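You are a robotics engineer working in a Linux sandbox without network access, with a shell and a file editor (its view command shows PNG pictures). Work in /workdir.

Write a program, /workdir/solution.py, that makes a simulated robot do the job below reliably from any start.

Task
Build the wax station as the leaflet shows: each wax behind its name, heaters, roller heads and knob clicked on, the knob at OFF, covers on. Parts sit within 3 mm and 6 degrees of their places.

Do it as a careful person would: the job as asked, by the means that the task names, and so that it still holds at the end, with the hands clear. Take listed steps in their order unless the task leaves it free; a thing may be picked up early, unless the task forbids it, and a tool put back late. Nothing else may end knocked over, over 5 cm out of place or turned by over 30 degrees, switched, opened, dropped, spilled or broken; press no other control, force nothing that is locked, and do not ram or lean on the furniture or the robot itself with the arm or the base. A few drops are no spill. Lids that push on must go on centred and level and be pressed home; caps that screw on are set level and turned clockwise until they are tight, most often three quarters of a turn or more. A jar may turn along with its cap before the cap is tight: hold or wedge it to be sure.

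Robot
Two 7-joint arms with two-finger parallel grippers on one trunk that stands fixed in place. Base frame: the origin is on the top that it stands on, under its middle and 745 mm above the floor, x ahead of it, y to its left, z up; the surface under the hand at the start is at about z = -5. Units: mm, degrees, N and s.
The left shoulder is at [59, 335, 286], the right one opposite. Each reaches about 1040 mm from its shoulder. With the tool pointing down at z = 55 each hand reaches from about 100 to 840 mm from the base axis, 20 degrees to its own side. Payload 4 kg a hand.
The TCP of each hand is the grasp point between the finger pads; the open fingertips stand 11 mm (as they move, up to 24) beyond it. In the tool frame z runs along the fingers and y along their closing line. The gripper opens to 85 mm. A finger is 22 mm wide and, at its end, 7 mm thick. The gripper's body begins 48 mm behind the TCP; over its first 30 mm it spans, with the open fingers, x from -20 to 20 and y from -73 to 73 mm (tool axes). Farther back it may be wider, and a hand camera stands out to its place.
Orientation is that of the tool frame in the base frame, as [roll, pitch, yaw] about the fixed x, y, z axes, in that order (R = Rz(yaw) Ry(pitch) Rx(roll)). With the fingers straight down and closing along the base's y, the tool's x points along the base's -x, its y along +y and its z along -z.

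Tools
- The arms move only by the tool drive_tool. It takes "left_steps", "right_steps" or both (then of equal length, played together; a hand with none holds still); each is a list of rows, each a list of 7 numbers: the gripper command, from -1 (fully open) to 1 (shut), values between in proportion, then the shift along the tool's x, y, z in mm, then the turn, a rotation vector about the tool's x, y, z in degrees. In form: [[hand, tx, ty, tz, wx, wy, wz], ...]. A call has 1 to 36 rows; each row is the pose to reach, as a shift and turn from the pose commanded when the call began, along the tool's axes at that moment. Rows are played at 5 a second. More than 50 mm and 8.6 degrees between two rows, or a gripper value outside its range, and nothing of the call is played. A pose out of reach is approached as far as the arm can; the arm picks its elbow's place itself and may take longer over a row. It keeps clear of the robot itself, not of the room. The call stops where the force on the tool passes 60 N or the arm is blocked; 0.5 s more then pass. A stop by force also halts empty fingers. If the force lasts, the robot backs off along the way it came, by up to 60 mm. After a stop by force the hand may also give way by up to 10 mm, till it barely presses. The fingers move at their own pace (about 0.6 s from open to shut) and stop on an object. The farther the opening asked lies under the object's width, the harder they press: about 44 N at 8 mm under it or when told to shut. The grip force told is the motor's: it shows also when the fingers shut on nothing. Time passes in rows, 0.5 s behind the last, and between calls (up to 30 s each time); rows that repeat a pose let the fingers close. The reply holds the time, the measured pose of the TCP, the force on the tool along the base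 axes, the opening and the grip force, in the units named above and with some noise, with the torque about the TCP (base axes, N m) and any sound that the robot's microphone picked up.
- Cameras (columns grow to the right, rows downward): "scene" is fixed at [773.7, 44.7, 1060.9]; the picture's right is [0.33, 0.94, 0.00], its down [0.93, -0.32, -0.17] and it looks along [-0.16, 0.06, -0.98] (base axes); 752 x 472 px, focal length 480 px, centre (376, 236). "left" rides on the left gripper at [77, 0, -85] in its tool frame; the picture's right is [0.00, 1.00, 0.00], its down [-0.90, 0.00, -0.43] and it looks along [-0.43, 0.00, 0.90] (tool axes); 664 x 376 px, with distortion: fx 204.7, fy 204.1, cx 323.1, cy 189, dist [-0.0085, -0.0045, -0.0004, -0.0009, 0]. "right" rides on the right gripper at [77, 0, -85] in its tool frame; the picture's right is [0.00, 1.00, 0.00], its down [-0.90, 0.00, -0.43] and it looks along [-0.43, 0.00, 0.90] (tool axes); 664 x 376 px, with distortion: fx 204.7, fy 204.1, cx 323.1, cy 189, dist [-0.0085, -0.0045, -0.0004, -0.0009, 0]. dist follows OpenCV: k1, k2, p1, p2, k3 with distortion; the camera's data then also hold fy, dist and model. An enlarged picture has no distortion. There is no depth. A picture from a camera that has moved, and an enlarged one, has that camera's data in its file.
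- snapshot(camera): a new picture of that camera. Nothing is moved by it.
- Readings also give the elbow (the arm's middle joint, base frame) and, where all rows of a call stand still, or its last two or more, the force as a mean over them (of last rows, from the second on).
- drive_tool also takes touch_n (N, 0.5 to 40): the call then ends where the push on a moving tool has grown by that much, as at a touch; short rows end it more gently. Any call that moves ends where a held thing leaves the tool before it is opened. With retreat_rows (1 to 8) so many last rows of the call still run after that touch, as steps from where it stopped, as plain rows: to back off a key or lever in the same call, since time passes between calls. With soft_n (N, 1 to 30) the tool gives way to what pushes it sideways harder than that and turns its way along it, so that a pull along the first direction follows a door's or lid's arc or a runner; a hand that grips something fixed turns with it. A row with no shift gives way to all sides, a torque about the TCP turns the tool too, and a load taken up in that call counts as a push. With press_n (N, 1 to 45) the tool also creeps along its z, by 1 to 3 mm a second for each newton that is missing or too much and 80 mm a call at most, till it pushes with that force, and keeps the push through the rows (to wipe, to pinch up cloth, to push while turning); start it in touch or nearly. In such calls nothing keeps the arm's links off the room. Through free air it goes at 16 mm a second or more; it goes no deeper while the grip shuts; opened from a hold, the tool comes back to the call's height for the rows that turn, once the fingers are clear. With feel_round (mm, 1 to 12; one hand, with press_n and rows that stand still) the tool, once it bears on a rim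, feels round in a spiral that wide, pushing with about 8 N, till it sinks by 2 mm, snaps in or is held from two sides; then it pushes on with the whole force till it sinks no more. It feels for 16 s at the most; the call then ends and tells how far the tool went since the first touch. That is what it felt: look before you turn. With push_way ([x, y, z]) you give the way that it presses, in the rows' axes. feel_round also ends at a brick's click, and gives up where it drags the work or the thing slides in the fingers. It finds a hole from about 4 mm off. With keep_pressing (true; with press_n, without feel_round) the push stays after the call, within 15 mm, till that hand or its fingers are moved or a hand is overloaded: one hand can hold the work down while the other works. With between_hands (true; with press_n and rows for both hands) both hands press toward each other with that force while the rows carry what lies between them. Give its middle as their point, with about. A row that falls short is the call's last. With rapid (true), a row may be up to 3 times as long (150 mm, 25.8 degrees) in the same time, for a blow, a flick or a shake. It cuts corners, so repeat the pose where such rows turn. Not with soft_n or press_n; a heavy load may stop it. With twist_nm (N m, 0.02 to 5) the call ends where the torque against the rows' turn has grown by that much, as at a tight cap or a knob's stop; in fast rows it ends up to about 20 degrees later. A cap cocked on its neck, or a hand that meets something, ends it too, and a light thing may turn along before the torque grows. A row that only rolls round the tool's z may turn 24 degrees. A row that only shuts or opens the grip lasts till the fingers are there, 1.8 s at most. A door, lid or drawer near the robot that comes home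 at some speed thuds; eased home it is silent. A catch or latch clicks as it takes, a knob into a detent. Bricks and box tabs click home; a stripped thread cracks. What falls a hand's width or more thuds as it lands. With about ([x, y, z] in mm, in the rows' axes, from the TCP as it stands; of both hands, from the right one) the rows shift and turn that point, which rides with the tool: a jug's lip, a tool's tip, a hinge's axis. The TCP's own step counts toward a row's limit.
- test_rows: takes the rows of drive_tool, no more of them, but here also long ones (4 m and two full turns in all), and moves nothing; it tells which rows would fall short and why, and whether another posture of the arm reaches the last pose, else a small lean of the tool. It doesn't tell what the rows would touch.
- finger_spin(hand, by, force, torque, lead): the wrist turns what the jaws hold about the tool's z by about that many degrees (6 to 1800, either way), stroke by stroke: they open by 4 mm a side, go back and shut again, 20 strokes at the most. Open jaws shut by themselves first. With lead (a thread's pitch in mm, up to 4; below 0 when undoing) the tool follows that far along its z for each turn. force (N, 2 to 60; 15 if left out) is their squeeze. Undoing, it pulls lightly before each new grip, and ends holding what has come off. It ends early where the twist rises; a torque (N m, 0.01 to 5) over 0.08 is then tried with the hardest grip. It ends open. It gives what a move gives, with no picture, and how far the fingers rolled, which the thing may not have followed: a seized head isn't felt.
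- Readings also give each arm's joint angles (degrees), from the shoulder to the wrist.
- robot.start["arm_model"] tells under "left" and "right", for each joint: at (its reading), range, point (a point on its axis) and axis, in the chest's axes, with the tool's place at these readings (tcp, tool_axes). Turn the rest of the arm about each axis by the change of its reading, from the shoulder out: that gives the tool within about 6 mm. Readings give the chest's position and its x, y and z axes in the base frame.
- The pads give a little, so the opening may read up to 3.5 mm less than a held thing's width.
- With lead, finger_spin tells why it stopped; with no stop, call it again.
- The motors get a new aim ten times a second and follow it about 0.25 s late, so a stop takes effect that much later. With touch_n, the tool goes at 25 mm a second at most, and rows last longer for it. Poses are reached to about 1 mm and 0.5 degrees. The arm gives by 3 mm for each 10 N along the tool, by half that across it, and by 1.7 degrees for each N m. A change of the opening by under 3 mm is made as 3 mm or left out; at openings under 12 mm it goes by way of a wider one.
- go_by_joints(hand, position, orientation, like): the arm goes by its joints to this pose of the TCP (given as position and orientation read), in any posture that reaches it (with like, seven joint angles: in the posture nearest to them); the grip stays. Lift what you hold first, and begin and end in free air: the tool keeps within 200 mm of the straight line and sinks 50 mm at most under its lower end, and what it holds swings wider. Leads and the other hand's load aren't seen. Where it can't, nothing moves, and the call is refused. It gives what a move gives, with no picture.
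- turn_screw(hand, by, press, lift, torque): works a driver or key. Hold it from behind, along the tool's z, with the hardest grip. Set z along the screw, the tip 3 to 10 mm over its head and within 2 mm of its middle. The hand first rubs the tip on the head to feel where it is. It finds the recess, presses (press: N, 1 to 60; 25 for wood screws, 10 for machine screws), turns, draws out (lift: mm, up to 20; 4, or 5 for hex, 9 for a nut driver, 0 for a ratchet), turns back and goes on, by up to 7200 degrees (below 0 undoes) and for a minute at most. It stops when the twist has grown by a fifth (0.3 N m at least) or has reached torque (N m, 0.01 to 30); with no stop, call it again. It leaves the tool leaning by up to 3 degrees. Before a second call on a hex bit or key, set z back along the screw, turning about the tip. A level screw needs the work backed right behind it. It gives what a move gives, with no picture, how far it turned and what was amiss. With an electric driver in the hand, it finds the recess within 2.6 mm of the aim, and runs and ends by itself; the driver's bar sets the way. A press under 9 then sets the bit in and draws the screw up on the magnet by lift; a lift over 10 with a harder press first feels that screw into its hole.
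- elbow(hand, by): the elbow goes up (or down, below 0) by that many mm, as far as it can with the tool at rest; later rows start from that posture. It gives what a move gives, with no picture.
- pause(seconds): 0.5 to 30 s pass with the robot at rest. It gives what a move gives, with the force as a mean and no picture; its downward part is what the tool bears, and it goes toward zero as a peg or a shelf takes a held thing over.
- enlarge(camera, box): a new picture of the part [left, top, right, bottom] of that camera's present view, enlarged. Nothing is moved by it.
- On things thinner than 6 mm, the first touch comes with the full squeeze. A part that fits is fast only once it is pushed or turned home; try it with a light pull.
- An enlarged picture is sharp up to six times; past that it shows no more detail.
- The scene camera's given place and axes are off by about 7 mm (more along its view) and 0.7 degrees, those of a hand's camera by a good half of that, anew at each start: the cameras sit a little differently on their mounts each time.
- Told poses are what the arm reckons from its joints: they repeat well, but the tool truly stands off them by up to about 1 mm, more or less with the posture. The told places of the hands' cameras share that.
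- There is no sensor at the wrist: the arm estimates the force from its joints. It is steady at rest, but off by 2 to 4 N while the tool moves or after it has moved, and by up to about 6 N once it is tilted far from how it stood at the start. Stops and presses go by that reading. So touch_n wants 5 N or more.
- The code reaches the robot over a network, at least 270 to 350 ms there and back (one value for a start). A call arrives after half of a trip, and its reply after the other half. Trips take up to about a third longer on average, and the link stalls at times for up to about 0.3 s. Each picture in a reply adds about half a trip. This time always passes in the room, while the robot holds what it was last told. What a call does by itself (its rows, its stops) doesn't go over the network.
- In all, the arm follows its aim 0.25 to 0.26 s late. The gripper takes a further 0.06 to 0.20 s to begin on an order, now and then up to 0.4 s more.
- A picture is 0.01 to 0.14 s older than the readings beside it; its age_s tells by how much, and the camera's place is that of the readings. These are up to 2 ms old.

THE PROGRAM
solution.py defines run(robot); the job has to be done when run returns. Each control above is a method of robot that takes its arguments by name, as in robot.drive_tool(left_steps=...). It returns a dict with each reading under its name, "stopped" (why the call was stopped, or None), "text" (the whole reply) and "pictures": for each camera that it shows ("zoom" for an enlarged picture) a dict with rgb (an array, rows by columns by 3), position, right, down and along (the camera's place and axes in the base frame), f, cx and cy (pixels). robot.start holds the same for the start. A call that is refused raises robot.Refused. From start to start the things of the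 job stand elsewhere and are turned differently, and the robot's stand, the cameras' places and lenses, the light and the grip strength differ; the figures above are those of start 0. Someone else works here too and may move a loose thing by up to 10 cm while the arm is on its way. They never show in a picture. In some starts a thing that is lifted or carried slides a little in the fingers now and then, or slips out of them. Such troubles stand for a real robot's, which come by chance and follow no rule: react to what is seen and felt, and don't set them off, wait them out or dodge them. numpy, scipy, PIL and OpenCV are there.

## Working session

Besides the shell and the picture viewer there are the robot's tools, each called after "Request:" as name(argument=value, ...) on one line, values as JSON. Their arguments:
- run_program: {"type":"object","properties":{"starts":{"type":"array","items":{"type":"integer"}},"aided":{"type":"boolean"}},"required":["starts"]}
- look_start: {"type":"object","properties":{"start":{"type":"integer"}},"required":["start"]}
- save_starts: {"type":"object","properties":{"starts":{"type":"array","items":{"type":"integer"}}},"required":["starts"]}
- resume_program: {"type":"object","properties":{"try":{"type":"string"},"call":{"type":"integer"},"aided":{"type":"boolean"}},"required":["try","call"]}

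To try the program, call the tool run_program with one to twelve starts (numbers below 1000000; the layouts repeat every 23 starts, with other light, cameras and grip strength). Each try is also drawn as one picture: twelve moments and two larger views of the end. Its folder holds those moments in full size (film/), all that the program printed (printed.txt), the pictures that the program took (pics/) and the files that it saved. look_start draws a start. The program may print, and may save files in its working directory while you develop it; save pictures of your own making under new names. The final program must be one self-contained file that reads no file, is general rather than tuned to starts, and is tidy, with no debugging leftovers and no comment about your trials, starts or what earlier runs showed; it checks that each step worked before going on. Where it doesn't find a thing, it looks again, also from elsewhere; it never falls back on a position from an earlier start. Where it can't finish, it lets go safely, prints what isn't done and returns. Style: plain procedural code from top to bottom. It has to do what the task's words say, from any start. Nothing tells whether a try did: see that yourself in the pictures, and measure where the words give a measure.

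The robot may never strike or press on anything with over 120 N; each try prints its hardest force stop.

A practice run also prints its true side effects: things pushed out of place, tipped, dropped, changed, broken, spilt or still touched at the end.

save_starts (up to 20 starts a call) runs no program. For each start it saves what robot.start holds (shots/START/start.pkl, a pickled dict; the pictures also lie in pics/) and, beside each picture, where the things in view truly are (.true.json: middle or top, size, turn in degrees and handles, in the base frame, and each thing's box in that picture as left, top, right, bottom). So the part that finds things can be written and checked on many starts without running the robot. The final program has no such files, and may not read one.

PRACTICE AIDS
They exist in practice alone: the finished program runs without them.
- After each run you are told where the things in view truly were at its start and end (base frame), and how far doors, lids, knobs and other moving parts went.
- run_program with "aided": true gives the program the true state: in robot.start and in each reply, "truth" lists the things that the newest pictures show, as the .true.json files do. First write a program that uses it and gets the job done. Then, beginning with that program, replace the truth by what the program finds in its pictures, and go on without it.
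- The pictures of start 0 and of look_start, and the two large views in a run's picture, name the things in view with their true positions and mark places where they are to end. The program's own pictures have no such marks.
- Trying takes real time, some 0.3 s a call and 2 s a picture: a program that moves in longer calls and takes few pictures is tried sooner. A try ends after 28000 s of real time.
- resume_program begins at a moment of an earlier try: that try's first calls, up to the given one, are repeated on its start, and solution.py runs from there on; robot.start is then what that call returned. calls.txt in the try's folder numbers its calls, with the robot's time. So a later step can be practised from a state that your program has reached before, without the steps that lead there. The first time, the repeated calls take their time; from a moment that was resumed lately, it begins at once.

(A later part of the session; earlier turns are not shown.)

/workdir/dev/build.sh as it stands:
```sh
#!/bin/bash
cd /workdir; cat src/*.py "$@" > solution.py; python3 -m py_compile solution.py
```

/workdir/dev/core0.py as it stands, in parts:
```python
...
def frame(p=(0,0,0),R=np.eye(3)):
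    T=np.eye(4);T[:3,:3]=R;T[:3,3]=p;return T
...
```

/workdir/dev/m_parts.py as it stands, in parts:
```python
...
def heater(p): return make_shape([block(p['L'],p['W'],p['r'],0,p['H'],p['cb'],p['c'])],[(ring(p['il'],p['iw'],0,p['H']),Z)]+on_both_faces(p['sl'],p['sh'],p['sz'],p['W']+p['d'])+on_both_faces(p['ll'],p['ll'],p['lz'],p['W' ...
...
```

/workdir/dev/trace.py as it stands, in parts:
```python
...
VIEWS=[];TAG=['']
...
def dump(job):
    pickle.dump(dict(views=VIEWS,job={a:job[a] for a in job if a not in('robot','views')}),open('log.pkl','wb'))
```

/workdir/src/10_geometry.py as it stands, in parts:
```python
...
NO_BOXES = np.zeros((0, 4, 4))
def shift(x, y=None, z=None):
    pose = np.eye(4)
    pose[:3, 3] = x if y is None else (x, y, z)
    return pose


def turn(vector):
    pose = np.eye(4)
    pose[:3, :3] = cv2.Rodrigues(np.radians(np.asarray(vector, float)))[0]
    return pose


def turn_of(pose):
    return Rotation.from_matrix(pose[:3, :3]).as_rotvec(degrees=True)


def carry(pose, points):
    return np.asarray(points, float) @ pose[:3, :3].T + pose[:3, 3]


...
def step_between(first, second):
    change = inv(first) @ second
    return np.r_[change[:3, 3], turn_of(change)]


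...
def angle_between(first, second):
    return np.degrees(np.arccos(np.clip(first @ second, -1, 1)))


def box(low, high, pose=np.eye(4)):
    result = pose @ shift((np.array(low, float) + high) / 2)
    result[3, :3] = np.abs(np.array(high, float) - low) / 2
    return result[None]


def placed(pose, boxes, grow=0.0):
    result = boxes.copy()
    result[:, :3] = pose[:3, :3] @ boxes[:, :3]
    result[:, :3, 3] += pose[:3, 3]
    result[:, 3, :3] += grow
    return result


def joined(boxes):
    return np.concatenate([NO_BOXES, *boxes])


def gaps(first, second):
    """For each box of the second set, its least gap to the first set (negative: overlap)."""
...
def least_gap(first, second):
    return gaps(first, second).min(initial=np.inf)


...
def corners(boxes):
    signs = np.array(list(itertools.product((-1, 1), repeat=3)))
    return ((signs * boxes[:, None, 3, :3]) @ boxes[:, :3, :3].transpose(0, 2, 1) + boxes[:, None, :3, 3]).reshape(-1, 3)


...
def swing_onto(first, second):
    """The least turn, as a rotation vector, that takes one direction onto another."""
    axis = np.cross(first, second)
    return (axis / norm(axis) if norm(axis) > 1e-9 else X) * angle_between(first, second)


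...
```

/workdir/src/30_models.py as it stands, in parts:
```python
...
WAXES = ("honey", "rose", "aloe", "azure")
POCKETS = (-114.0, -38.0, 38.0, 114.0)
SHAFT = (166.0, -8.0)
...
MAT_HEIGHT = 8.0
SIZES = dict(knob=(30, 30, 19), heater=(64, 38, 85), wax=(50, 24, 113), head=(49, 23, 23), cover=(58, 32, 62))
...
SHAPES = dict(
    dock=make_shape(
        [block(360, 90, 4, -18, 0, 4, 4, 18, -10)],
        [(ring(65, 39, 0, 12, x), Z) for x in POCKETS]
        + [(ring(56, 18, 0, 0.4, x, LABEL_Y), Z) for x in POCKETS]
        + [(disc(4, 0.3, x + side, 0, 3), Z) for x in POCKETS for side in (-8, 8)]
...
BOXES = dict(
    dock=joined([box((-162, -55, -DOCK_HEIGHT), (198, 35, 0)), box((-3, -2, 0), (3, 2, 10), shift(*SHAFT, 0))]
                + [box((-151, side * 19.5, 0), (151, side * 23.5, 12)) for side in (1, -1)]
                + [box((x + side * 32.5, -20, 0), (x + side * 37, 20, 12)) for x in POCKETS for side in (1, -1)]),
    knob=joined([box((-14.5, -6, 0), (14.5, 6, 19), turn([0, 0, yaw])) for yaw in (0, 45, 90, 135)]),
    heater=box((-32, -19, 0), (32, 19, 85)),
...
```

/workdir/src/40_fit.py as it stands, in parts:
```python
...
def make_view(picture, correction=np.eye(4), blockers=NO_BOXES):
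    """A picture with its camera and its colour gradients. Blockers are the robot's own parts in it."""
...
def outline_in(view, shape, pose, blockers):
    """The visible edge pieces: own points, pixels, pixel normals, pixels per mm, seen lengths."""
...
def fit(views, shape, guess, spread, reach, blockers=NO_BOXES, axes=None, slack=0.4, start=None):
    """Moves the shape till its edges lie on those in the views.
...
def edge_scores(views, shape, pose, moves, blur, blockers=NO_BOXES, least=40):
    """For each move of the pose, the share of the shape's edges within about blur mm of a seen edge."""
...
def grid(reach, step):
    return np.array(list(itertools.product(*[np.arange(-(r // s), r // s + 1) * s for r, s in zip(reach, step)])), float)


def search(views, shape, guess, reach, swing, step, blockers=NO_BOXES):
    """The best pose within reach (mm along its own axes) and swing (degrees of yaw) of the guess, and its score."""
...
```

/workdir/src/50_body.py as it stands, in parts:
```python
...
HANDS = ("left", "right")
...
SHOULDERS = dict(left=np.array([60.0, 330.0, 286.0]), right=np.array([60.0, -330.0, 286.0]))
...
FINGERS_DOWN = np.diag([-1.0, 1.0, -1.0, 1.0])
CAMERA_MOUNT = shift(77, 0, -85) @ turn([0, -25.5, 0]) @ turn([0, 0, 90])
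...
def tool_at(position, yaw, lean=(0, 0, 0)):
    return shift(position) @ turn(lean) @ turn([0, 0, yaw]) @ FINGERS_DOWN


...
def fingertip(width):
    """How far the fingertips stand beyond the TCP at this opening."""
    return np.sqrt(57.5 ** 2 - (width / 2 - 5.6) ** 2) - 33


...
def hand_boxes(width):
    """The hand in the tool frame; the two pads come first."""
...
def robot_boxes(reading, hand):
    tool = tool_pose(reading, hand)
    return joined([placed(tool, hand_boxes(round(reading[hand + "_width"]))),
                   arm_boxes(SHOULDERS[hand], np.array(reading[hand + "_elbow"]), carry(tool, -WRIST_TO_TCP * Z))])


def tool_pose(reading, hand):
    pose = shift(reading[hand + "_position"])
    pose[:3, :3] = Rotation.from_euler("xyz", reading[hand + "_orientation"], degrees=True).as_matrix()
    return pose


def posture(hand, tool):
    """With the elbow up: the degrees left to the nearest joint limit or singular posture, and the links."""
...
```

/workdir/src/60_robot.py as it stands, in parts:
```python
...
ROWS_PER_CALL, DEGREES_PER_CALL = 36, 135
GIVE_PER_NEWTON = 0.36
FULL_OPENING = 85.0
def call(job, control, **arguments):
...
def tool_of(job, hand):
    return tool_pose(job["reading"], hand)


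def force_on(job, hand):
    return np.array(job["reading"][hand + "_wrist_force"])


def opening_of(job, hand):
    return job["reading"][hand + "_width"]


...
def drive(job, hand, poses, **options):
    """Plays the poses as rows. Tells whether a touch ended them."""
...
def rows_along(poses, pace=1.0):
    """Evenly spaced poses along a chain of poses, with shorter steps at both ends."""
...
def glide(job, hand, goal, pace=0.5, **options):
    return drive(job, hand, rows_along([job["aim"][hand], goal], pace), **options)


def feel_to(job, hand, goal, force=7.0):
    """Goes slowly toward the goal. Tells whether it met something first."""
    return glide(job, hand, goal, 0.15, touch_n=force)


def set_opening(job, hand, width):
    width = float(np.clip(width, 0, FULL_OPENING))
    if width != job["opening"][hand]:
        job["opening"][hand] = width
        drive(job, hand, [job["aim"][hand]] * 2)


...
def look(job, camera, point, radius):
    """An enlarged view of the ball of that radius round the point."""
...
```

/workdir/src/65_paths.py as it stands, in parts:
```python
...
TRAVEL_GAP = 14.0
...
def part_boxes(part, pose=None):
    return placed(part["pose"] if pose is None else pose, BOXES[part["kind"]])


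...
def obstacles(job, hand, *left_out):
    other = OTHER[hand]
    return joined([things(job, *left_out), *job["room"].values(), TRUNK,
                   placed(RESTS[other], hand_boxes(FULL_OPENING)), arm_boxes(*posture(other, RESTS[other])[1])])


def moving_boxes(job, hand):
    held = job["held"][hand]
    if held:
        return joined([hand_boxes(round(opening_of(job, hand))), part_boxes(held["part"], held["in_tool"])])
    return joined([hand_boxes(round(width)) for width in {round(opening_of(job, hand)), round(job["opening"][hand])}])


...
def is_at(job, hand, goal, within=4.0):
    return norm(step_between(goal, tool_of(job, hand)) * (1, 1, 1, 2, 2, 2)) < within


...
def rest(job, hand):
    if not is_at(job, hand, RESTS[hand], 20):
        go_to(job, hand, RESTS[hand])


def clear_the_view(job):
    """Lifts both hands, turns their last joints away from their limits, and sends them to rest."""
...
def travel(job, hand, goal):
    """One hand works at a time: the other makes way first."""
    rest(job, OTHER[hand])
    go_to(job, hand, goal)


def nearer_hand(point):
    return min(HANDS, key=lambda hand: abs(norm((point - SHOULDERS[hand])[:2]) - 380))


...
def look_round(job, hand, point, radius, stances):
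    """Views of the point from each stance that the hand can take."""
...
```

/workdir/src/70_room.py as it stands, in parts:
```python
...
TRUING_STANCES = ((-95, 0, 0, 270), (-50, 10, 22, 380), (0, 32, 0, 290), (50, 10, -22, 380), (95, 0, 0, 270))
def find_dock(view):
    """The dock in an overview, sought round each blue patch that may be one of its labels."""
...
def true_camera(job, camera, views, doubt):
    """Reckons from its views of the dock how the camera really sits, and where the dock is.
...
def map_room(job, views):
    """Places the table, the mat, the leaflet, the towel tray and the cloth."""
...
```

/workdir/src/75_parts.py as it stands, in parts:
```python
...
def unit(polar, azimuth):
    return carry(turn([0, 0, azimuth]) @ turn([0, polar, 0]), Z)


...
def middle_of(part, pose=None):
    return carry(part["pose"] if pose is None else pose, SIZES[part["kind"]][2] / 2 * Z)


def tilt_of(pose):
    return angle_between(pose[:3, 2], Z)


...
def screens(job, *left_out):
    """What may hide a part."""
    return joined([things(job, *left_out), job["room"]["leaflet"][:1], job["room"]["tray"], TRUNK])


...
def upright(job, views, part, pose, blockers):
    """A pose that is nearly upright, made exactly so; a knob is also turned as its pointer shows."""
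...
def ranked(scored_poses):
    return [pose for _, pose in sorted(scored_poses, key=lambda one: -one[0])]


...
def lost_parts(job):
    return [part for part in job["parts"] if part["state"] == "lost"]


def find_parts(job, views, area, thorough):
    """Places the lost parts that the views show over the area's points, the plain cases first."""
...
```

```bash
cd /workdir; cat > src/80_grasps.py <<'EOF'
# ----------------------------------------------------------------------------------------------
# Choosing a hand and a grasp, and a spot to stand a part on when it cannot be fitted as it lies.
# ----------------------------------------------------------------------------------------------

GRIP_HEIGHTS = dict(knob=(10,), heater=(64, 46), wax=(94, 74, 55), head=(9,), cover=(44, 31))
BITES = dict(knob=(14.5, 18, 12), heater=(30, 24, 18), wax=(28, 23, 19, 15), head=(20, 18, 16, 14), cover=(28, 22, 17))
HOVER = 70.0
MOST_LEAN, MOST_FITTING_LEAN = 62.0, 32.0


@functools.lru_cache(None)
def grasps(kind):
    """Tool poses in the part's frame. The bite is how far the fingers reach over the part."""
    length, width, height = SIZES[kind]
    result = []
    for yaw, pitch, level, (rank, bite) in itertools.product(
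            range(0, 360, 30 if kind == "knob" else 90), sorted({*range(-180, 180, 15), -22, 22, -8, 8}),
            GRIP_HEIGHTS[kind], enumerate(BITES[kind])):
        span, beside = (length, width) if yaw % 180 else (width, length)
        back = unit(pitch, 0)
        surface = min(beside / 2 / (abs(back[0]) + 1e-9), (height - level if back[2] > 0 else level) / (abs(back[2]) + 1e-9))
        pose = (shift(0, 0, level) @ turn([0, 0, yaw]) @ turn([0, pitch, 0]) @ FINGERS_DOWN
                @ shift(0, 0, bite - surface - fingertip(span)))
        if (pitch % 180 or level == GRIP_HEIGHTS[kind][0]) and least_gap(placed(pose, hand_boxes(span)[2:]), BOXES[kind]) > 1:
            result.append(dict(pose=pose, span=span, bite=bite, cost=7 * rank + 25 * (span > width)))
    return result


def reach_cost(hand, tool, rise, most_lean):
    """The cost of coming to this tool pose along the fingers and of rising from it."""
    lean = angle_between(tool[:3, 2], -Z)
    if lean > most_lean:
        return np.inf
    spare = min(posture(hand, pose)[0] for pose in (tool, tool @ shift(0, 0, -HOVER), shift(0, 0, rise) @ tool))
    return 0.3 * lean + 0.01 * lean ** 2 + 1.5 * max(0, 22 - spare) if spare > 5 else np.inf


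def finger_room(tool, span, fixed, ground):
    """The cost of crowding round this tool pose, and the widest handy opening that fits there."""
    if least_gap(placed(tool, hand_boxes(span)), ground) > 1.4 and least_gap(placed(tool, hand_boxes(span)[4:]), ground) > 6:
        for play in (10, 7, 4.5, 3):
            opening = min(span + 2 * play, FULL_OPENING)
            swept = joined([placed(tool @ shift(0, 0, -back), hand_boxes(opening)) for back in (0, 20, 45, HOVER)]
                           + [placed(shift(0, 0, up) @ tool, hand_boxes(span)) for up in (0, 25)])
            gap = least_gap(swept, fixed)
            if gap > play / 3 + 0.5:
                return 3 * (10 - play) + 2 * max(0, 8 - gap), opening
            if gap < -play:
                break
    return np.inf, None


def surroundings(job, hand, part):
    """The boxes that the hand keeps well off, and those of the ground, which it may come close to."""
    ground = joined([job["room"]["table"], job["room"]["mat"]])
    fixed = obstacles(job, hand, part)
    return fixed[fixed[:, 3, 0] < 300], ground


def is_pinned(job, part):
    """Whether something lies over the part."""
    return any(least_gap(part_boxes(part, shift(0, 0, up) @ part["pose"]), screens(job, part)) < -4 for up in (12, 30, 60))


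def pick_options(part, pose):
    """Hands and grasps that reach the part at this pose, with their costs."""
    options = []
    for hand in HANDS:
        stretch = 0.03 * norm((pose[:3, 3] - SHOULDERS[hand])[:2])
        for grasp in grasps(part["kind"]) if stretch < 30 else []:
            cost = grasp["cost"] + stretch + reach_cost(hand, pose @ grasp["pose"], 50, MOST_LEAN)
            if cost < np.inf:
                options.append(dict(cost=cost, hand=hand, grasp=grasp, start=pose))
    return options


def cheapest(job, part, plans, further_cost=lambda plan: 0):
    """The cheapest of the plans that leaves the fingers room at both of its ends."""
    around = {hand: surroundings(job, hand, part) for hand in HANDS}
    best, known = dict(cost=np.inf), {}
    for plan in sorted(plans, key=lambda one: one["cost"]):
        if plan["cost"] + 6 >= best["cost"]:
            break
        cost, openings = plan["cost"], []
        for pose in (plan["start"], plan["goal"]):
            key = plan["hand"], id(plan["grasp"]), id(pose)
            if key not in known and cost < best["cost"] and pose is not None:
                known[key] = finger_room(pose @ plan["grasp"]["pose"], plan["grasp"]["span"], *around[plan["hand"]])
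            crowding, opening = known.get(key, (0, None))
            cost += crowding
            openings.append(opening)
        if cost < best["cost"] and (cost := cost + further_cost(plan)) < best["cost"]:
            best = dict(plan, cost=cost, part=part, openings=openings)
    return best if best["cost"] < np.inf else None


def plan_fitting(job, part, pose, seat):
    """The best way to take the part from this pose straight to its seat, if there is one."""
    goals = [seat_pose(seat) @ turn([0, 0, yaw]) for yaw in ((0,) if part["kind"] == "knob" else (0, 180))]
    rise = ENTRIES[part["kind"]] + 35
    return cheapest(job, part, [
        dict(option, goal=goal,
             cost=option["cost"] + 1.5 * reach_cost(option["hand"], goal @ option["grasp"]["pose"], rise, MOST_FITTING_LEAN))
        for option in pick_options(part, pose) for goal in goals])


def free_places(job, part, ups, near):
    """Poses in which the part would rest on the mat with room round it, with their costs."""
    spots = carry(job["table"], grid((350, 100, 0), (25, 25, 1)) + MAT_HEIGHT * Z)
    others = screens(job, part)
    room = gaps(others, joined([box(spot - (30, 30, 0), spot + (30, 30, 100)) for spot in spots]))
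    costs = 0.05 * norm(spots - near, axis=1) + np.maximum(0, 30 - room)
    places = []
    for _ in range(9):
        spot, cost = spots[costs.argmin()], costs.min()
        costs[norm(spots - spot, axis=1) < 70] = np.inf
        for up, yaw in itertools.product(ups, range(0, 360, 30)):
            lying = turn([0, 0, yaw]) @ turn(swing_onto(up, Z)) @ shift(0, 0, -SIZES[part["kind"]][2] / 2)
            lift = -carry(lying, SHAPES[part["kind"]]["edges"][0])[:, 2].min()
            pose = job["table"] @ shift(carry(inv(job["table"]), spot) + lift * Z) @ lying
            overhang = np.abs(carry(inv(job["table"]), corners(part_boxes(part, pose))))[:, :2] - (388, 138)
            if overhang.max() < 0 and least_gap(part_boxes(part, pose), others) > 12:
                places.append((cost, pose))
    return places


def plan_standing(job, part, options, ups, further_cost):
    """The best way to set the part down on the mat with one of these sides up."""
    around = {hand: surroundings(job, hand, part) for hand in HANDS}
    plans, verdicts = [], {}
    for up in ups:
        suited = [one for one in options if angle_between(one["grasp"]["pose"][:3, 2], -up) < MOST_LEAN]
        roomy = (one for one in sorted(suited, key=lambda one: one["cost"]) if one["start"] is None or finger_room(
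            one["start"] @ one["grasp"]["pose"], one["grasp"]["span"], *around[one["hand"]])[1])
        for option, (cost, goal) in itertools.product(itertools.islice(roomy, 40), free_places(job, part, [up], part["pose"][:3, 3])):
            cost += option["cost"] + reach_cost(option["hand"], goal @ option["grasp"]["pose"], 60, MOST_LEAN)
            plans.append(dict(option, goal=goal, cost=cost))

    def verdict(plan):
        if id(plan["goal"]) not in verdicts:
            verdicts[id(plan["goal"])] = further_cost(plan["goal"])
        return verdicts[id(plan["goal"])]

    return cheapest(job, part, plans, verdict)


def plan_upright(job, part, seat):
    """Standing the part up where it can then be fitted from."""
    return plan_standing(job, part, pick_options(part, part["pose"]), [Z],
                         lambda pose: 0 if plan_fitting(job, part, pose, seat) else np.inf)


def plan_lying(job, part):
    """Laying the part down where it can then be stood up from."""
    def further_cost(pose):
        for one in pick_options(part, pose):
            if one["cost"] < 105 and angle_between(one["grasp"]["pose"][:3, 2], -Z) < 46:
                if finger_room(pose @ one["grasp"]["pose"], one["grasp"]["span"], *surroundings(job, one["hand"], part))[0] < 8:
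                    return 0
        return np.inf

    sides = [unit(90, azimuth) for azimuth in range(0, 360, 90)]
    return plan_standing(job, part, pick_options(part, part["pose"]), sides, further_cost)


EOF
cat > src/85_steps.py <<'EOF'
# ----------------------------------------------------------------------------------------------
# Picking up, setting down and fitting.
# ----------------------------------------------------------------------------------------------

ENTRIES = dict(knob=10.0, heater=12.0, wax=79.0, head=8.0, cover=49.0)
CLICKING = ("knob", "heater", "head")
PRESS_OPENINGS = dict(knob=0, heater=24, head=0)


def seat_pose(seat):
    return seat["on"]["part"]["pose"] @ seat["offset"]


def held_boxes(job, hand):
    held = job["held"][hand]
    return part_boxes(held["part"], tool_of(job, hand) @ held["in_tool"]) if held else NO_BOXES


def glance(job, hand, point, field=0.5):
    return look(job, hand, point, field * norm(point - carry(tool_of(job, hand), CAMERA_MOUNT[:3, 3])))


def check_neighbours(job, view):
    """Marks as lost the loose parts that the view should show but does not."""
    for part in job["parts"]:
        if part["state"] == "loose" and part["doubted"] < 2:
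            shape, blockers = SHAPES[part["kind"]], screens(job, part)
            _, _, _, scale, length = outline_in(view, shape, part["pose"], blockers)
            if length.sum() > 1.5 * sum(SIZES[part["kind"]]) and scale.min() > 0.7:
                pose, share = fit([view], shape, part["pose"], (2, 2, 2, 1, 1, 1), 3, blockers)
                if share < 0.4 or norm(middle_of(part, pose) - middle_of(part)) > 6:
                    DEBUG("neighbour", part["name"], share, middle_of(part, pose) - middle_of(part))
                    part.update(state="lost", doubted=part["doubted"] + 1)


def check_part(job, views, part):
    """Measures a loose part from close by; it is lost if it is no longer about there."""
    blockers, shape = screens(job, part), SHAPES[part["kind"]]
    standing = tilt_of(part["pose"]) < 1.5
    spread = (4, 4, 0.7, 0.01, 0.01, 4) if standing else (4, 4, 1, 1.5, 1.5, 3)
    pose, share = fit(views, shape, part["pose"], spread, 3, blockers, axes=job["table"])
    if standing and part["kind"] == "knob":
        pose, share = upright(job, views, part, pose, blockers)
    share = min(share, fit(views[-1:], shape, pose, (0.3,) * 6, 0.7, blockers)[1])
    DEBUG("check", part["name"], step_between(part["pose"], pose), share)
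    if share < 0.5:
        part["state"] = "lost"
        raise RuntimeError(f"the {part['name']} is not where it was")
    part["pose"] = pose


def check_hold(job, hand, view):
    """Measures how the part sits in the fingers, allowing for its having slid between them."""
    held, tool = job["held"][hand], tool_of(job, hand)
    shape, expected = SHAPES[held["part"]["kind"]], tool @ held["in_tool"]
    pose, share = fit([view], shape, expected, (0.7, 0.6, 0.5, 0.3, 0.7, 0.4), 2, axes=tool, slack=0.05)
    moves = (grid((12, 0, 14), (1.5, 1, 2)) + 6 * Z) @ tool[:3, :3].T
    slides = []
    for pitch in range(-30, 31, 2):
        pivoted = tool @ shift(8 * Z) @ turn(pitch * Y) @ shift(-8 * Z) @ held["in_tool"]
        scores = edge_scores([view], shape, pivoted, moves, 1.0)
        slides.append((scores.max(), shift(moves[scores.argmax()]) @ pivoted))
    slid, slid_share = max((fit([view], shape, guess, (4, 0.6, 4, 0.3, 4, 0.4), 2, axes=tool, slack=0.05)
                            for guess in [pose, *ranked(slides)[:3]]), key=lambda result: result[1])
    DEBUG("hold", held["part"]["name"], step_between(expected, pose), share, step_between(expected, slid), slid_share)
    if max(share, slid_share) < 0.4:
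        raise RuntimeError(f"the {held['part']['name']} does not sit squarely in the fingers")
    held["in_tool"] = inv(tool) @ (slid if slid_share > share + 0.06 else pose)


def move_dock(job, pose):
    change = pose @ inv(job["dock"]["pose"])
    for part in job["parts"]:
        if part["state"] == "set":
            part["pose"] = change @ part["pose"]


def check_dock(job, views, blockers=NO_BOXES):
    """Measures the dock again, and seeks it if it was moved."""
    dock, shape = job["dock"], SHAPES["dock"]
    blockers = joined([blockers, screens(job, dock)])
    pose, share = fit(views, shape, dock["pose"], (2, 2, 1, 0.02, 0.02, 0.5), 3, blockers, slack=0.05)
    DEBUG("dock", step_between(dock["pose"], pose), share)
    if share < 0.6:
        views = [*views, look(job, "scene", dock["pose"][:3, 3], 260)]
        pose = search(views, shape, dock["pose"], (120, 120, 0), 40, 5, held_boxes(job, "left"))[0]
        pose, share = fit(views, shape, pose, (5, 5, 1, 0.02, 0.02, 2), 4, placed(pose @ inv(dock["pose"]), blockers))
        if share < 0.5:
            raise RuntimeError("the dock is not where it was")
    move_dock(job, pose)


def check_seat(job, hand, view, seat):
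    """Measures the dock and the part that offers the seat."""
    check_dock(job, [view], held_boxes(job, hand))
    under = seat["on"]["part"]
    if under is not job["dock"]:
        blockers = joined([held_boxes(job, hand), screens(job, under)])
        pose, share = fit([view], SHAPES[under["kind"]], under["pose"], (0.7, 0.7, 0.3, 0.1, 0.1, 0.7), 1.5, blockers, slack=0.05)
        DEBUG("seat", under["name"], step_between(under["pose"], pose), share)
        if share > 0.6:
            under["pose"] = pose


def pick_up(job, plan):
    hand, part, grasp = plan["hand"], plan["part"], plan["grasp"]
    job["opening"][hand] = plan["openings"][0]
    travel(job, hand, part["pose"] @ grasp["pose"] @ shift(0, 0, -HOVER))
    planned, already_lost = part["pose"], len(lost_parts(job))
    views = [glance(job, hand, middle_of(part), 0.8)]
    check_part(job, views, part)
    check_neighbours(job, views[0])
    if len(lost_parts(job)) > already_lost or norm(middle_of(part) - middle_of(part, planned)) > 5:
        raise RuntimeError("something was moved")
    glide(job, hand, part["pose"] @ grasp["pose"] @ shift(0, 0, -grasp["bite"] - 12))
    views.append(glance(job, hand, middle_of(part)))
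    check_part(job, views, part)
    tool = part["pose"] @ grasp["pose"]
    if feel_along(job, hand, [tool @ shift(0, 0, -grasp["bite"] - 6), tool]) and not is_at(job, hand, tool, 3.5):
        part["state"] = "lost"
        raise RuntimeError(f"the fingers met something at the {part['name']}")
    set_opening(job, hand, grasp["span"] - 18)
    if not -6 < opening_of(job, hand) - grasp["span"] < 3:
        set_opening(job, hand, plan["openings"][0])
        part["state"] = "lost"
        raise RuntimeError(f"the fingers missed the {part['name']}")
    seen = inv(tool_of(job, hand)) @ part["pose"]
    job["held"][hand] = dict(part=part, grasp=grasp, in_tool=shift((seen @ grasp["pose"])[:3, 3] * (1, 0, 1)) @ inv(grasp["pose"]))
    part["state"] = "held"
    if feel_along(job, hand, [shift(0, 0, 12) @ job["aim"][hand]], 10):
        let_go(job, hand, plan["openings"][0], "lost")
        raise RuntimeError(f"the {part['name']} does not come up")


def ease_off(job, hand):
    """Takes back the push that a press or a touch has left."""
    for _ in range(3):
        if norm(force_on(job, hand)) > 9:
            glide(job, hand, shift(force_on(job, hand) * GIVE_PER_NEWTON * 0.9) @ job["aim"][hand], 0.3)


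def let_go(job, hand, opening, state):
    held = job["held"][hand]
    ease_off(job, hand)
    held["part"].update(state=state, pose=tool_of(job, hand) @ held["in_tool"])
    job["held"][hand] = None
    set_opening(job, hand, opening)


def withdraw(job, hand, distance=HOVER):
    glide(job, hand, job["aim"][hand] @ shift(0, 0, -distance))


def tool_for(job, hand, pose, height):
    """The tool pose that holds the part so high over that pose."""
    return shift(job["table"][:3, 2] * height) @ pose @ inv(job["held"][hand]["in_tool"])


def set_down(job, plan):
    hand, part, goal = plan["hand"], plan["part"], plan["goal"]
    travel(job, hand, tool_for(job, hand, goal, 25))
    check_hold(job, hand, glance(job, hand, middle_of(part, goal) + 25 * Z))
    if not feel_along(job, hand, [tool_for(job, hand, goal, height) for height in (14, -9)], 6):
        raise RuntimeError(f"the {part['name']} met no ground")
    let_go(job, hand, plan["openings"][1], "loose")
    part["pose"] = goal
    withdraw(job, hand)
    check_part(job, [glance(job, hand, middle_of(part))], part)


def height_over(job, hand, goal):
    return (inv(goal) @ tool_of(job, hand) @ job["held"][hand]["in_tool"])[2, 3]


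def press(job, hand, force, rows=4, **options):
    down = (-job["table"][:3, 2] @ job["aim"][hand][:3, :3]).round(4).tolist()
    drive(job, hand, [job["aim"][hand]] * rows, press_n=force, push_way=down, **options)


def line_up(job, hand, seat, twist):
    """Brings the held part to just over its seat, measuring both in the same pictures."""
    part = job["held"][hand]["part"]
    entry = ENTRIES[part["kind"]]
    for attempt in range(4):
        mouth = carry(seat_pose(seat), entry * Z)
        view = glance(job, hand, (mouth + middle_of(part, tool_of(job, hand) @ job["held"][hand]["in_tool"])) / 2, 0.6)
        check_hold(job, hand, view)
        check_seat(job, hand, view, seat)
        tool = tool_for(job, hand, seat_pose(seat) @ twist, entry + 7)
        if attempt and is_at(job, hand, tool, 3):
            break
        glide(job, hand, tool, 0.3)


def lower_in(job, hand, seat, twist):
    """Lowers the held part onto its seat. Tells whether it got there."""
    entry, goal = ENTRIES[job["held"][hand]["part"]["kind"]], seat_pose(seat) @ twist
    feel_along(job, hand, [tool_for(job, hand, goal, height) for height in (entry + 4, -OVERSHOOT)])
    DEBUG("touch", height_over(job, hand, goal))
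    if height_over(job, hand, goal) > SEATED:
        press(job, hand, 12, 2, feel_round=3)
        DEBUG("felt", step_between(goal, tool_of(job, hand) @ job["held"][hand]["in_tool"]))
    return height_over(job, hand, goal) < SEATED


def press_home(job, hand, part, clicks):
    """Pushes on the part's top with the fingertips till it clicks."""
    opening, top = PRESS_OPENINGS[part["kind"]], SIZES[part["kind"]][2]
    stances = [(one, part["pose"] @ tool_at((0, 0, top + fingertip(opening)), yaw)) for one in HANDS for yaw in (0, 180)]
    hand, tool = min(stances, key=lambda stance: reach_cost(*stance, 30, 5) + 60 * (stance[0] != hand)
                     + 0.1 * norm(step_between(job["aim"][stance[0]], stance[1])[3:]))
    job["opening"][hand] = opening
    travel(job, hand, tool @ shift(0, 0, -18))
    feel_along(job, hand, [tool @ shift(0, 0, 5)])
    DEBUG("top touch", step_between(tool, tool_of(job, hand)))
    for force in (30, 45):
        if job["clicks"] == clicks:
            press(job, hand, force, 5)
            DEBUG("top press", force, step_between(tool, tool_of(job, hand)), job["clicks"] - clicks)
    if job["clicks"] == clicks:
        glide(job, hand, job["aim"][hand] @ shift(0, 0, 3.5), 0.05, touch_n=10)
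    ease_off(job, hand)
    withdraw(job, hand, 45)
    return hand


def sits_right(job, views, seat, part):
    """Whether the views show the part on its seat."""
    goal = seat_pose(seat)
    pose, share = fit(views, SHAPES[part["kind"]], goal, (2, 2, 1.5, 1, 1, 4), 2.5, screens(job, part), slack=0.05)
    miss = step_between(goal @ shift(SIZES[part["kind"]][2] * Z), pose @ shift(SIZES[part["kind"]][2] * Z))
    DEBUG("sits", part["name"], miss, share)
    return share > 0.45 and norm(miss[:3]) < 3 and norm(miss[3:]) < 6


def fit_on(job, plan, seat):
    hand, part, kind = plan["hand"], plan["part"], plan["part"]["kind"]
    twist = turn([0, 0, 180 * (plan["goal"][:3, 0] @ seat_pose(seat)[:3, 0] < 0)])
    travel(job, hand, tool_for(job, hand, seat_pose(seat) @ twist, ENTRIES[kind] + 30))
    clicks = job["clicks"]
    for _ in range(3):
        line_up(job, hand, seat, twist)
        if lower_in(job, hand, seat, twist) or job["clicks"] > clicks:
            break
        glide(job, hand, tool_for(job, hand, seat_pose(seat) @ twist, ENTRIES[kind] + 20), 0.3)
    else:
        raise RuntimeError(f"the {part['name']} does not go onto its seat")
    if job["clicks"] == clicks:
        press(job, hand, 22 if kind in CLICKING else 12)
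        DEBUG("pressed", height_over(job, hand, seat_pose(seat)), job["clicks"] - clicks)
    let_go(job, hand, plan["openings"][1], "loose")
    part["pose"] = seat_pose(seat)
    withdraw(job, hand, plan["grasp"]["bite"] + 30)
    if kind in CLICKING and job["clicks"] == clicks:
        hand = press_home(job, hand, part, clicks)
    seen = sits_right(job, [glance(job, hand, carry(part["pose"], SIZES[kind][2] * 0.8 * Z))], seat, part)
    if not (job["clicks"] > clicks if kind in CLICKING else seen):
        part["state"] = "lost"
        raise RuntimeError(f"the {part['name']} is not home")
    part["state"], seat["part"] = "set", part


EOF
cat > src/90_run.py <<'EOF'
# ----------------------------------------------------------------------------------------------
# The job.
# ----------------------------------------------------------------------------------------------

ZONES = ((-295, 0), (0, 0), (350, -50), (320, 170))
SURVEY_STANCES = ((-25, 12, 24, 400), (0, 5, 0, 400), (25, 12, -24, 400))
CLOSE_STANCES = ((-60, 5, 26, 300), (-20, 32, 0, 300), (20, -12, 0, 300), (60, 5, -26, 300))
TRIES_PER_SEAT = 9


def new_job(robot):
    names = [f"{wax} wax" for wax in WAXES] + ["heater"] * 4 + ["cover"] * 4 + ["roller head"] * 4 + ["knob"]
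    return dict(robot=robot, reading=robot.start, clicks=0,
                aim={hand: tool_pose(robot.start, hand) for hand in HANDS},
                opening=dict.fromkeys(HANDS, FULL_OPENING), held=dict.fromkeys(HANDS),
                correction=dict.fromkeys(("scene", *HANDS), np.eye(4)),
                room=dict(unseen=box((-500, -1500, -50), (1500, 1500, 260))),
                parts=[dict(name=name, kind=name.split()[-1], state="lost", pose=np.eye(4), doubted=0) for name in names])


def new_seats(dock):
    """The seats in the leaflet's order. Each lies at an offset from the part on an earlier one."""
    def seat(name, place, on, *offset):
        return dict(name=name, place=place, on=on, offset=shift(*offset), part=None)

    heaters = [seat("heater", wax, dict(part=dock), x, 0, 0) for wax, x in zip(WAXES, POCKETS)]
    waxes = [seat(f"{heater['place']} wax", heater["place"], heater, 0, 0, 6) for heater in heaters]
    heads = [seat("roller head", wax["place"], wax, 0, 0, 105) for wax in waxes]
    covers = [seat("cover", heater["place"], heater, 0, 0, 85) for heater in heaters]
    return [[seat("knob", "off", dict(part=dock), *SHAFT, 0)], heaters[::-1], waxes, heads[::-1], covers]


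def overview(job):
    body = joined([robot_boxes(job["reading"], hand) for hand in HANDS])
    return make_view(call(job, "snapshot", camera="scene")["pictures"]["scene"], job["correction"]["scene"], body)


def get_bearings(job):
    """Finds the dock and the room, and trues all three cameras."""
    clear_the_view(job)
    whole = overview(job)
    pose, score = find_dock(whole)
    if score < 0.6:
        raise RuntimeError("the dock is not to be seen")
    job["dock"]["pose"] = pose
    job["parts"].append(job["dock"])
    map_room(job, [whole])
    job["room"].update(unseen=box((-500, -1500, -50), (1500, 1500, 125)), leaflet=placed(np.eye(4), job["room"]["leaflet"], 20))
    for hand, doubt in zip(HANDS, (20, 0.7)):
        views = look_round(job, hand, carry(job["dock"]["pose"], (18, -10, 0)), 150, TRUING_STANCES)
        if not true_camera(job, hand, views, doubt):
            raise RuntimeError(f"the {hand} camera does not show the dock")
    rest(job, HANDS[-1])
    true_camera(job, "scene", [look(job, "scene", job["dock"]["pose"][:3, 3], 170)], 0.01)
    map_room(job, [overview(job)])


def survey(job, thorough):
    """Looks over the whole top from several sides for the parts whose places are not known."""
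    zones = [carry(job["table"], (x, y, MAT_HEIGHT)) for x, y in ZONES]
    for hand in HANDS:
        rest(job, hand)
    views = [overview(job)] + [look(job, "scene", zone, 200) for zone in zones]
    for zone in sorted(zones, key=nearer_hand, reverse=True):
        views += look_round(job, nearer_hand(zone), zone, 190, CLOSE_STANCES if thorough else SURVEY_STANCES)
    map_room(job, views)
    area = carry(job["table"], grid((520, 300, 0), (4, 4, 1)) + (100, 100, 0))
    find_parts(job, views[1:], area, False)
    if thorough:
        find_parts(job, views[1:], area, True)


def seek(job):
    """Finds the lost parts again: round their last places first, then everywhere."""
    for part in lost_parts(job):
        if part["state"] == "lost" and part["pose"][:3, 3].any():
            last = carry(job["table"], np.clip(carry(inv(job["table"]), middle_of(part)), (-400, -150, 20), (520, 330, 20)))
            views = look_round(job, nearer_hand(last), last, 150, CLOSE_STANCES) + [look(job, "scene", last, 200)]
            check_dock(job, views)
            for view in views:
                check_neighbours(job, view)
            for thorough in (False, True):
                find_parts(job, views, last + grid((170, 170, 0), (4, 4, 1)), thorough)
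    for thorough in (False, True):
        if lost_parts(job):
            survey(job, thorough)


def work_on(job, seats):
    """Fits one part on one of these seats or, if none lies ready, moves one so that it does."""
    pairs = [(part, next(seat for seat in seats if seat["name"] == part["name"])) for part in job["parts"]
             if part["state"] == "loose" and any(seat["name"] == part["name"] for seat in seats) and not is_pinned(job, part)]
    direct = [(plan, seat) for part, seat in pairs if (plan := plan_fitting(job, part, part["pose"], seat))]
    if direct:
        plan, seat = min(direct, key=lambda one: one[0]["cost"])
        DEBUG("PLAN fit", plan["part"]["name"], seat["place"], plan["hand"], plan["cost"], plan["openings"], plan["grasp"]["bite"], turn_of(plan["grasp"]["pose"] @ FINGERS_DOWN))
        pick_up(job, plan)
        fit_on(job, plan, seat)
        return
    plans = itertools.chain((plan_upright(job, part, seat) for part, seat in pairs), (plan_lying(job, part) for part, _ in pairs))
    plan = next(filter(None, plans), None)
    if plan is None:
        raise RuntimeError(f"no {seats[0]['name']} can be taken")
    DEBUG("PLAN move", plan["part"]["name"], plan["hand"], plan["cost"], plan["openings"], plan["grasp"]["bite"], turn_of(plan["grasp"]["pose"] @ FINGERS_DOWN), step_between(job["dock"]["pose"], plan["goal"]))
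    pick_up(job, plan)
    set_down(job, plan)


def recover(job):
    """Backs the hands off whatever they touch and sets down what they hold."""
    for hand in HANDS:
        ease_off(job, hand)
        held = job["held"][hand]
        if held:
            option = dict(cost=0, hand=hand, start=None, grasp=dict(held["grasp"], pose=inv(held["in_tool"])))
            plan = plan_standing(job, held["part"], [option], [Z, X, Y, -X, -Y], lambda pose: 0)
            if plan:
                set_down(job, plan)
        elif least_gap(placed(tool_of(job, hand), moving_boxes(job, hand)), obstacles(job, hand)) < TRAVEL_GAP:
            withdraw(job, hand, 45)


def fill(job, seats):
    for _ in range(TRIES_PER_SEAT + 2 * len(seats)):
        empty = [seat for seat in seats if seat["part"] is None and seat["on"]["part"] is not None]
        if not empty:
            return
        try:
            recover(job)
            seek(job)
            work_on(job, empty)
        except RuntimeError as trouble:
            print(f"Trying again, as {trouble}.")


def run(robot):
    job = new_job(robot)
    job["dock"] = dict(name="dock", kind="dock", state="set", pose=None)
    steps = job["steps"] = new_seats(job["dock"])
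    try:
        get_bearings(job)
        survey(job, False)
        del job["room"]["unseen"]
        for seats in steps:
            fill(job, seats)
        recover(job)
        for hand in HANDS:
            rest(job, hand)
    except RuntimeError as trouble:
        print(f"Stopped, as {trouble}.")
    missing = [f"{seat['name']} at {seat['place'].upper()}" for seats in steps for seat in seats if seat["part"] is None]
    print("Not done: " + ", ".join(missing) + "." if missing else "The wax station is built.")
EOF
python3 - <<'EOF'
p='/workdir/src/60_robot.py';s=open(p).read()
s=s.replace('''def feel_to(job, hand, goal, force=7.0):
    """Goes slowly toward the goal. Tells whether it met something first."""
    return glide(job, hand, goal, 0.15, touch_n=force)''','''def feel_along(job, hand, poses, force=7.0):
    """Goes slowly through the poses. Tells whether it met something first."""
    return drive(job, hand, rows_along([job["aim"][hand], *poses], 0.13), touch_n=force)''')
s=s.replace("GIVE_PER_NEWTON = 0.36","GIVE_PER_NEWTON = np.array([0.0, 0.0, 0.38])")
open(p,'w').write(s)
EOF
cat >> dev/trace.py <<'EOF'
DBG=open('debug.txt','w');T0=time.time();JOB=[None]
def DEBUG(*a):
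    t=JOB[0]['reading']['time_s'] if JOB[0] else 0
    print(f'c{NCALL[0]} v{len(VIEWS)-1} t{t:.0f} r{time.time()-T0:.0f}',*[round(float(x),2) if isinstance(x,(float,np.floating)) else '['+' '.join('%.1f'%y for y in x.ravel())+']' if isinstance(x,np.ndarray) else x for x in a],file=DBG,flush=True)
_new_job=new_job
def new_job(robot):
    JOB[0]=_new_job(robot);return JOB[0]
import builtins
TROUBLES=[0];MAXT=99
def print(*a,**k):
    builtins.print(*a,**k)
    if 'file' not in k and str(a[0]).strip():
        DEBUG('!!',*a);TROUBLES[0]+=1
        if TROUBLES[0]>MAXT: raise SystemError('too many troubles')
_run=run
def run(robot):
    try: _run(robot)
    except Exception: traceback.print_exc(file=DBG);DBG.flush();builtins.print('CRASH')
    finally: dump(JOB[0])
EOF
echo "OVERSHOOT=14;SEATED=8;MAXT=2" > dev/x_opt.py; dev/build.sh dev/trace.py dev/x_opt.py
```

```text
(no output)
```

Request:
run_program(starts=[2])

```text
start 2: the program ran to its end; ended at 350 s after 176 calls; force stops 0; side effects: wax heater is still touched; picture: runs/010_start2/film.png
truly, at the start (base frame, mm): honey wax cartridge middle [333.0, 317.0, 52.0], turned -15.0 degrees; roller cover middle [627.0, 175.0, 35.0], turned 84.0 degrees; rose wax cartridge middle [414.0, 114.0, 60.0], turned 156.0 degrees; roller cover middle [636.0, 267.0, 35.0], turned 84.0 degrees; aloe wax cartridge middle [439.0, 201.0, 60.0], turned 106.0 degrees; roller cover middle [562.0, 182.0, 35.0], turned 84.0 degrees; azure wax cartridge middle [493.0, 300.0, 60.0], turned -58.0 degrees; roller cover middle [571.0, 273.0, 35.0], turned 84.0 degrees; cartridge heater middle [442.0, -298.0, 46.0], turned 84.0 degrees; roller head middle [576.0, -312.0, 15.0], turned 84.0 degrees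; cartridge heater middle [432.0, -390.0, 46.0], turned 84.0 degrees; roller head middle [567.0, -404.0, 15.0], turned 84.0 degrees; cartridge heater middle [367.0, -291.0, 46.0], turned 84.0 degrees; roller head middle [511.0, -306.0, 15.0], turned 84.0 degrees; cartridge heater middle [358.0, -382.0, 46.0], turned 84.0 degrees; roller head middle [496.0, -379.0, 15.0], turned -103.0 degrees
truly, at the end (base frame, mm): honey wax cartridge middle [333.0, 317.0, 52.0], turned -15.0 degrees; roller cover middle [627.0, 175.0, 35.0], turned 84.0 degrees; rose wax cartridge middle [414.0, 114.0, 60.0], turned 156.0 degrees; roller cover middle [636.0, 267.0, 35.0], turned 84.0 degrees; aloe wax cartridge middle [439.0, 201.0, 60.0], turned 106.0 degrees; roller cover middle [562.0, 182.0, 35.0], turned 84.0 degrees; azure wax cartridge middle [493.0, 300.0, 60.0], turned -58.0 degrees; roller cover middle [572.0, 273.0, 35.0], turned 84.0 degrees; cartridge heater middle [452.0, -41.0, 98.0], turned 84.0 degrees; roller head middle [576.0, -312.0, 15.0], turned 84.0 degrees; cartridge heater middle [432.0, -390.0, 46.0], turned 84.0 degrees; roller head middle [567.0, -404.0, 15.0], turned 84.0 degrees; cartridge heater middle [367.0, -291.0, 46.0], turned 84.0 degrees; roller head middle [511.0, -306.0, 15.0], turned 84.0 degrees; cartridge heater middle [358.0, -382.0, 46.0], turned 84.0 degrees; roller head middle [496.0, -379.0, 15.0], turned -103.0 degrees
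Trying again, as the right hand did not get where it was sent.
Trying again, as the right hand did not get where it was sent.
Trying again, as the right hand did not get where it was sent.
CRASH
```

```bash
cd /workdir; d=$(ls -d runs/* | tail -1); sed -n '/PLAN/,$p' $d/debug.txt | cut -c1-170 | head -70; tail -8 $d/debug.txt | cut -c1-170
```

```text
c93 v42 t203 r226 PLAN fit knob off left 26.91 [50, 50] 14.5 [0.0 0.0 0.0]
c96 v43 t224 r242 check knob [-0.2 0.3 -0.3 0.0 -0.0 -4.4] 0.8
c98 v44 t227 r244 check knob [0.0 -0.2 -0.1 -0.0 0.0 -0.8] 0.81
c103 v45 t235 r257 hold knob [-0.5 0.3 -0.1 0.0 0.1 -0.0] 0.45 [-1.8 0.1 0.3 -0.0 4.2 0.0] 0.55
c103 v45 t235 r257 dock [-0.3 0.7 -0.3 0.0 0.0 -0.0] 0.96
c105 v46 t237 r261 hold knob [0.2 0.2 0.1 -0.0 0.1 0.0] 0.58 [1.4 0.2 -2.1 -0.0 1.9 -0.0] 0.62
c105 v46 t237 r261 dock [0.2 -0.0 -0.0 0.0 0.0 0.0] 0.98
c106 v46 t240 r266 touch 3.37
c107 v46 t242 r270 pressed 1.97 0
c113 v46 t251 r285 top touch [-0.8 -0.0 -2.7 -0.0 -0.5 0.1]
c114 v46 t253 r290 top press 30 [-0.7 -0.0 -1.1 0.1 -0.5 0.2] 1
c118 v47 t257 r300 sits knob [-0.2 -0.4 0.5 0.3 -0.1 -2.2] 0.92
c118 v47 t257 r300 PLAN fit heater azure right 12.17 [58, 58] 30 [0.0 0.0 0.0]
c123 v48 t270 r313 check heater [-0.5 -0.3 -0.6 0.0 -0.0 -0.2] 0.97
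c125 v49 t272 r315 check heater [0.1 0.0 -0.2 0.0 -0.0 -0.0] 0.94
c134 v49 t288 r335 !! Trying again, as the right hand did not get where it was sent.
c137 v50 t292 r343 hold heater [-0.1 0.5 -0.0 0.3 -0.1 -0.1] 0.83 [-0.1 0.7 -0.0 0.5 -0.1 -0.1] 0.84
c141 v51 t299 r352 check heater [0.8 -0.3 0.0 0.0 -0.0 -0.5] 0.9
c141 v51 t299 r353 PLAN fit heater azure right 11.83 [58, 58] 30 [0.0 0.0 0.0]
c144 v52 t302 r357 check heater [0.3 -0.3 -0.2 0.0 -0.0 -0.2] 0.99
c146 v53 t304 r359 check heater [-0.2 0.1 0.1 0.0 -0.0 0.2] 0.95
c155 v53 t319 r378 !! Trying again, as the right hand did not get where it was sent.
c158 v54 t322 r385 hold heater [-0.2 0.4 0.3 0.2 -0.2 0.1] 0.83 [-0.2 0.4 0.4 0.2 -0.2 0.1] 0.83
c162 v55 t329 r396 check heater [0.6 0.3 0.2 0.0 -0.0 -0.3] 0.94
c162 v55 t329 r397 PLAN fit heater azure right 11.81 [58, 58] 30 [0.0 0.0 0.0]
c165 v56 t333 r401 check heater [0.1 0.0 -0.3 0.0 -0.0 -0.0] 0.95
c167 v57 t335 r404 check heater [-0.0 0.1 0.2 0.0 -0.0 0.0] 0.94
c176 v57 t350 r425 !! Trying again, as the right hand did not get where it was sent.
Traceback (most recent call last):
  File "solution.py", line 1650, in fill
    work_on(job, empty)
    ~~~~~~~^^^^^^^^^^^^
  File "solution.py", line 1617, in work_on
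    fit_on(job, plan, seat)
    ~~~~~~^^^^^^^^^^^^^^^^^
  File "solution.py", line 1496, in fit_on
    travel(job, hand, tool_for(job, hand, seat_pose(seat) @ twist, ENTRIES[kind] + 30))
    ~~~~~~^^^^^^^^^^^^^^^^^^^^^^^^^^^^^^^^^^^^^^^^^^^^^^^^^^^^^^^^^^^^^^^^^^^^^^^^^^^^^
  File "solution.py", line 824, in travel
    go_to(job, hand, goal)
    ~~~~~^^^^^^^^^^^^^^^^^
  File "solution.py", line 802, in go_to
    raise RuntimeError(f"the {hand} hand did not get where it was sent")
RuntimeError: the right hand did not get where it was sent

During handling of the above exception, another exception occurred:

Traceback (most recent call last):
  File "solution.py", line 1711, in run
    try: _run(robot)
         ~~~~^^^^^^^
  File "solution.py", line 1664, in run
    fill(job, seats)
    ~~~~^^^^^^^^^^^^
  File "solution.py", line 1652, in fill
    print(f"Trying again, as {trouble}.")
    ~~~~~^^^^^^^^^^^^^^^^^^^^^^^^^^^^^^^^
  File "solution.py", line 1708, in print
    if TROUBLES[0]>MAXT: raise SystemError('too many troubles')
                         ^^^^^^^^^^^^^^^^^^^^^^^^^^^^^^^^^^^^^^
SystemError: too many troubles
    ~~~~^^^^^^^^^^^^
  File "solution.py", line 1652, in fill
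    print(f"Trying again, as {trouble}.")
    ~~~~~^^^^^^^^^^^^^^^^^^^^^^^^^^^^^^^^
  File "solution.py", line 1708, in print
    if TROUBLES[0]>MAXT: raise SystemError('too many troubles')
                         ^^^^^^^^^^^^^^^^^^^^^^^^^^^^^^^^^^^^^^
SystemError: too many troubles
```

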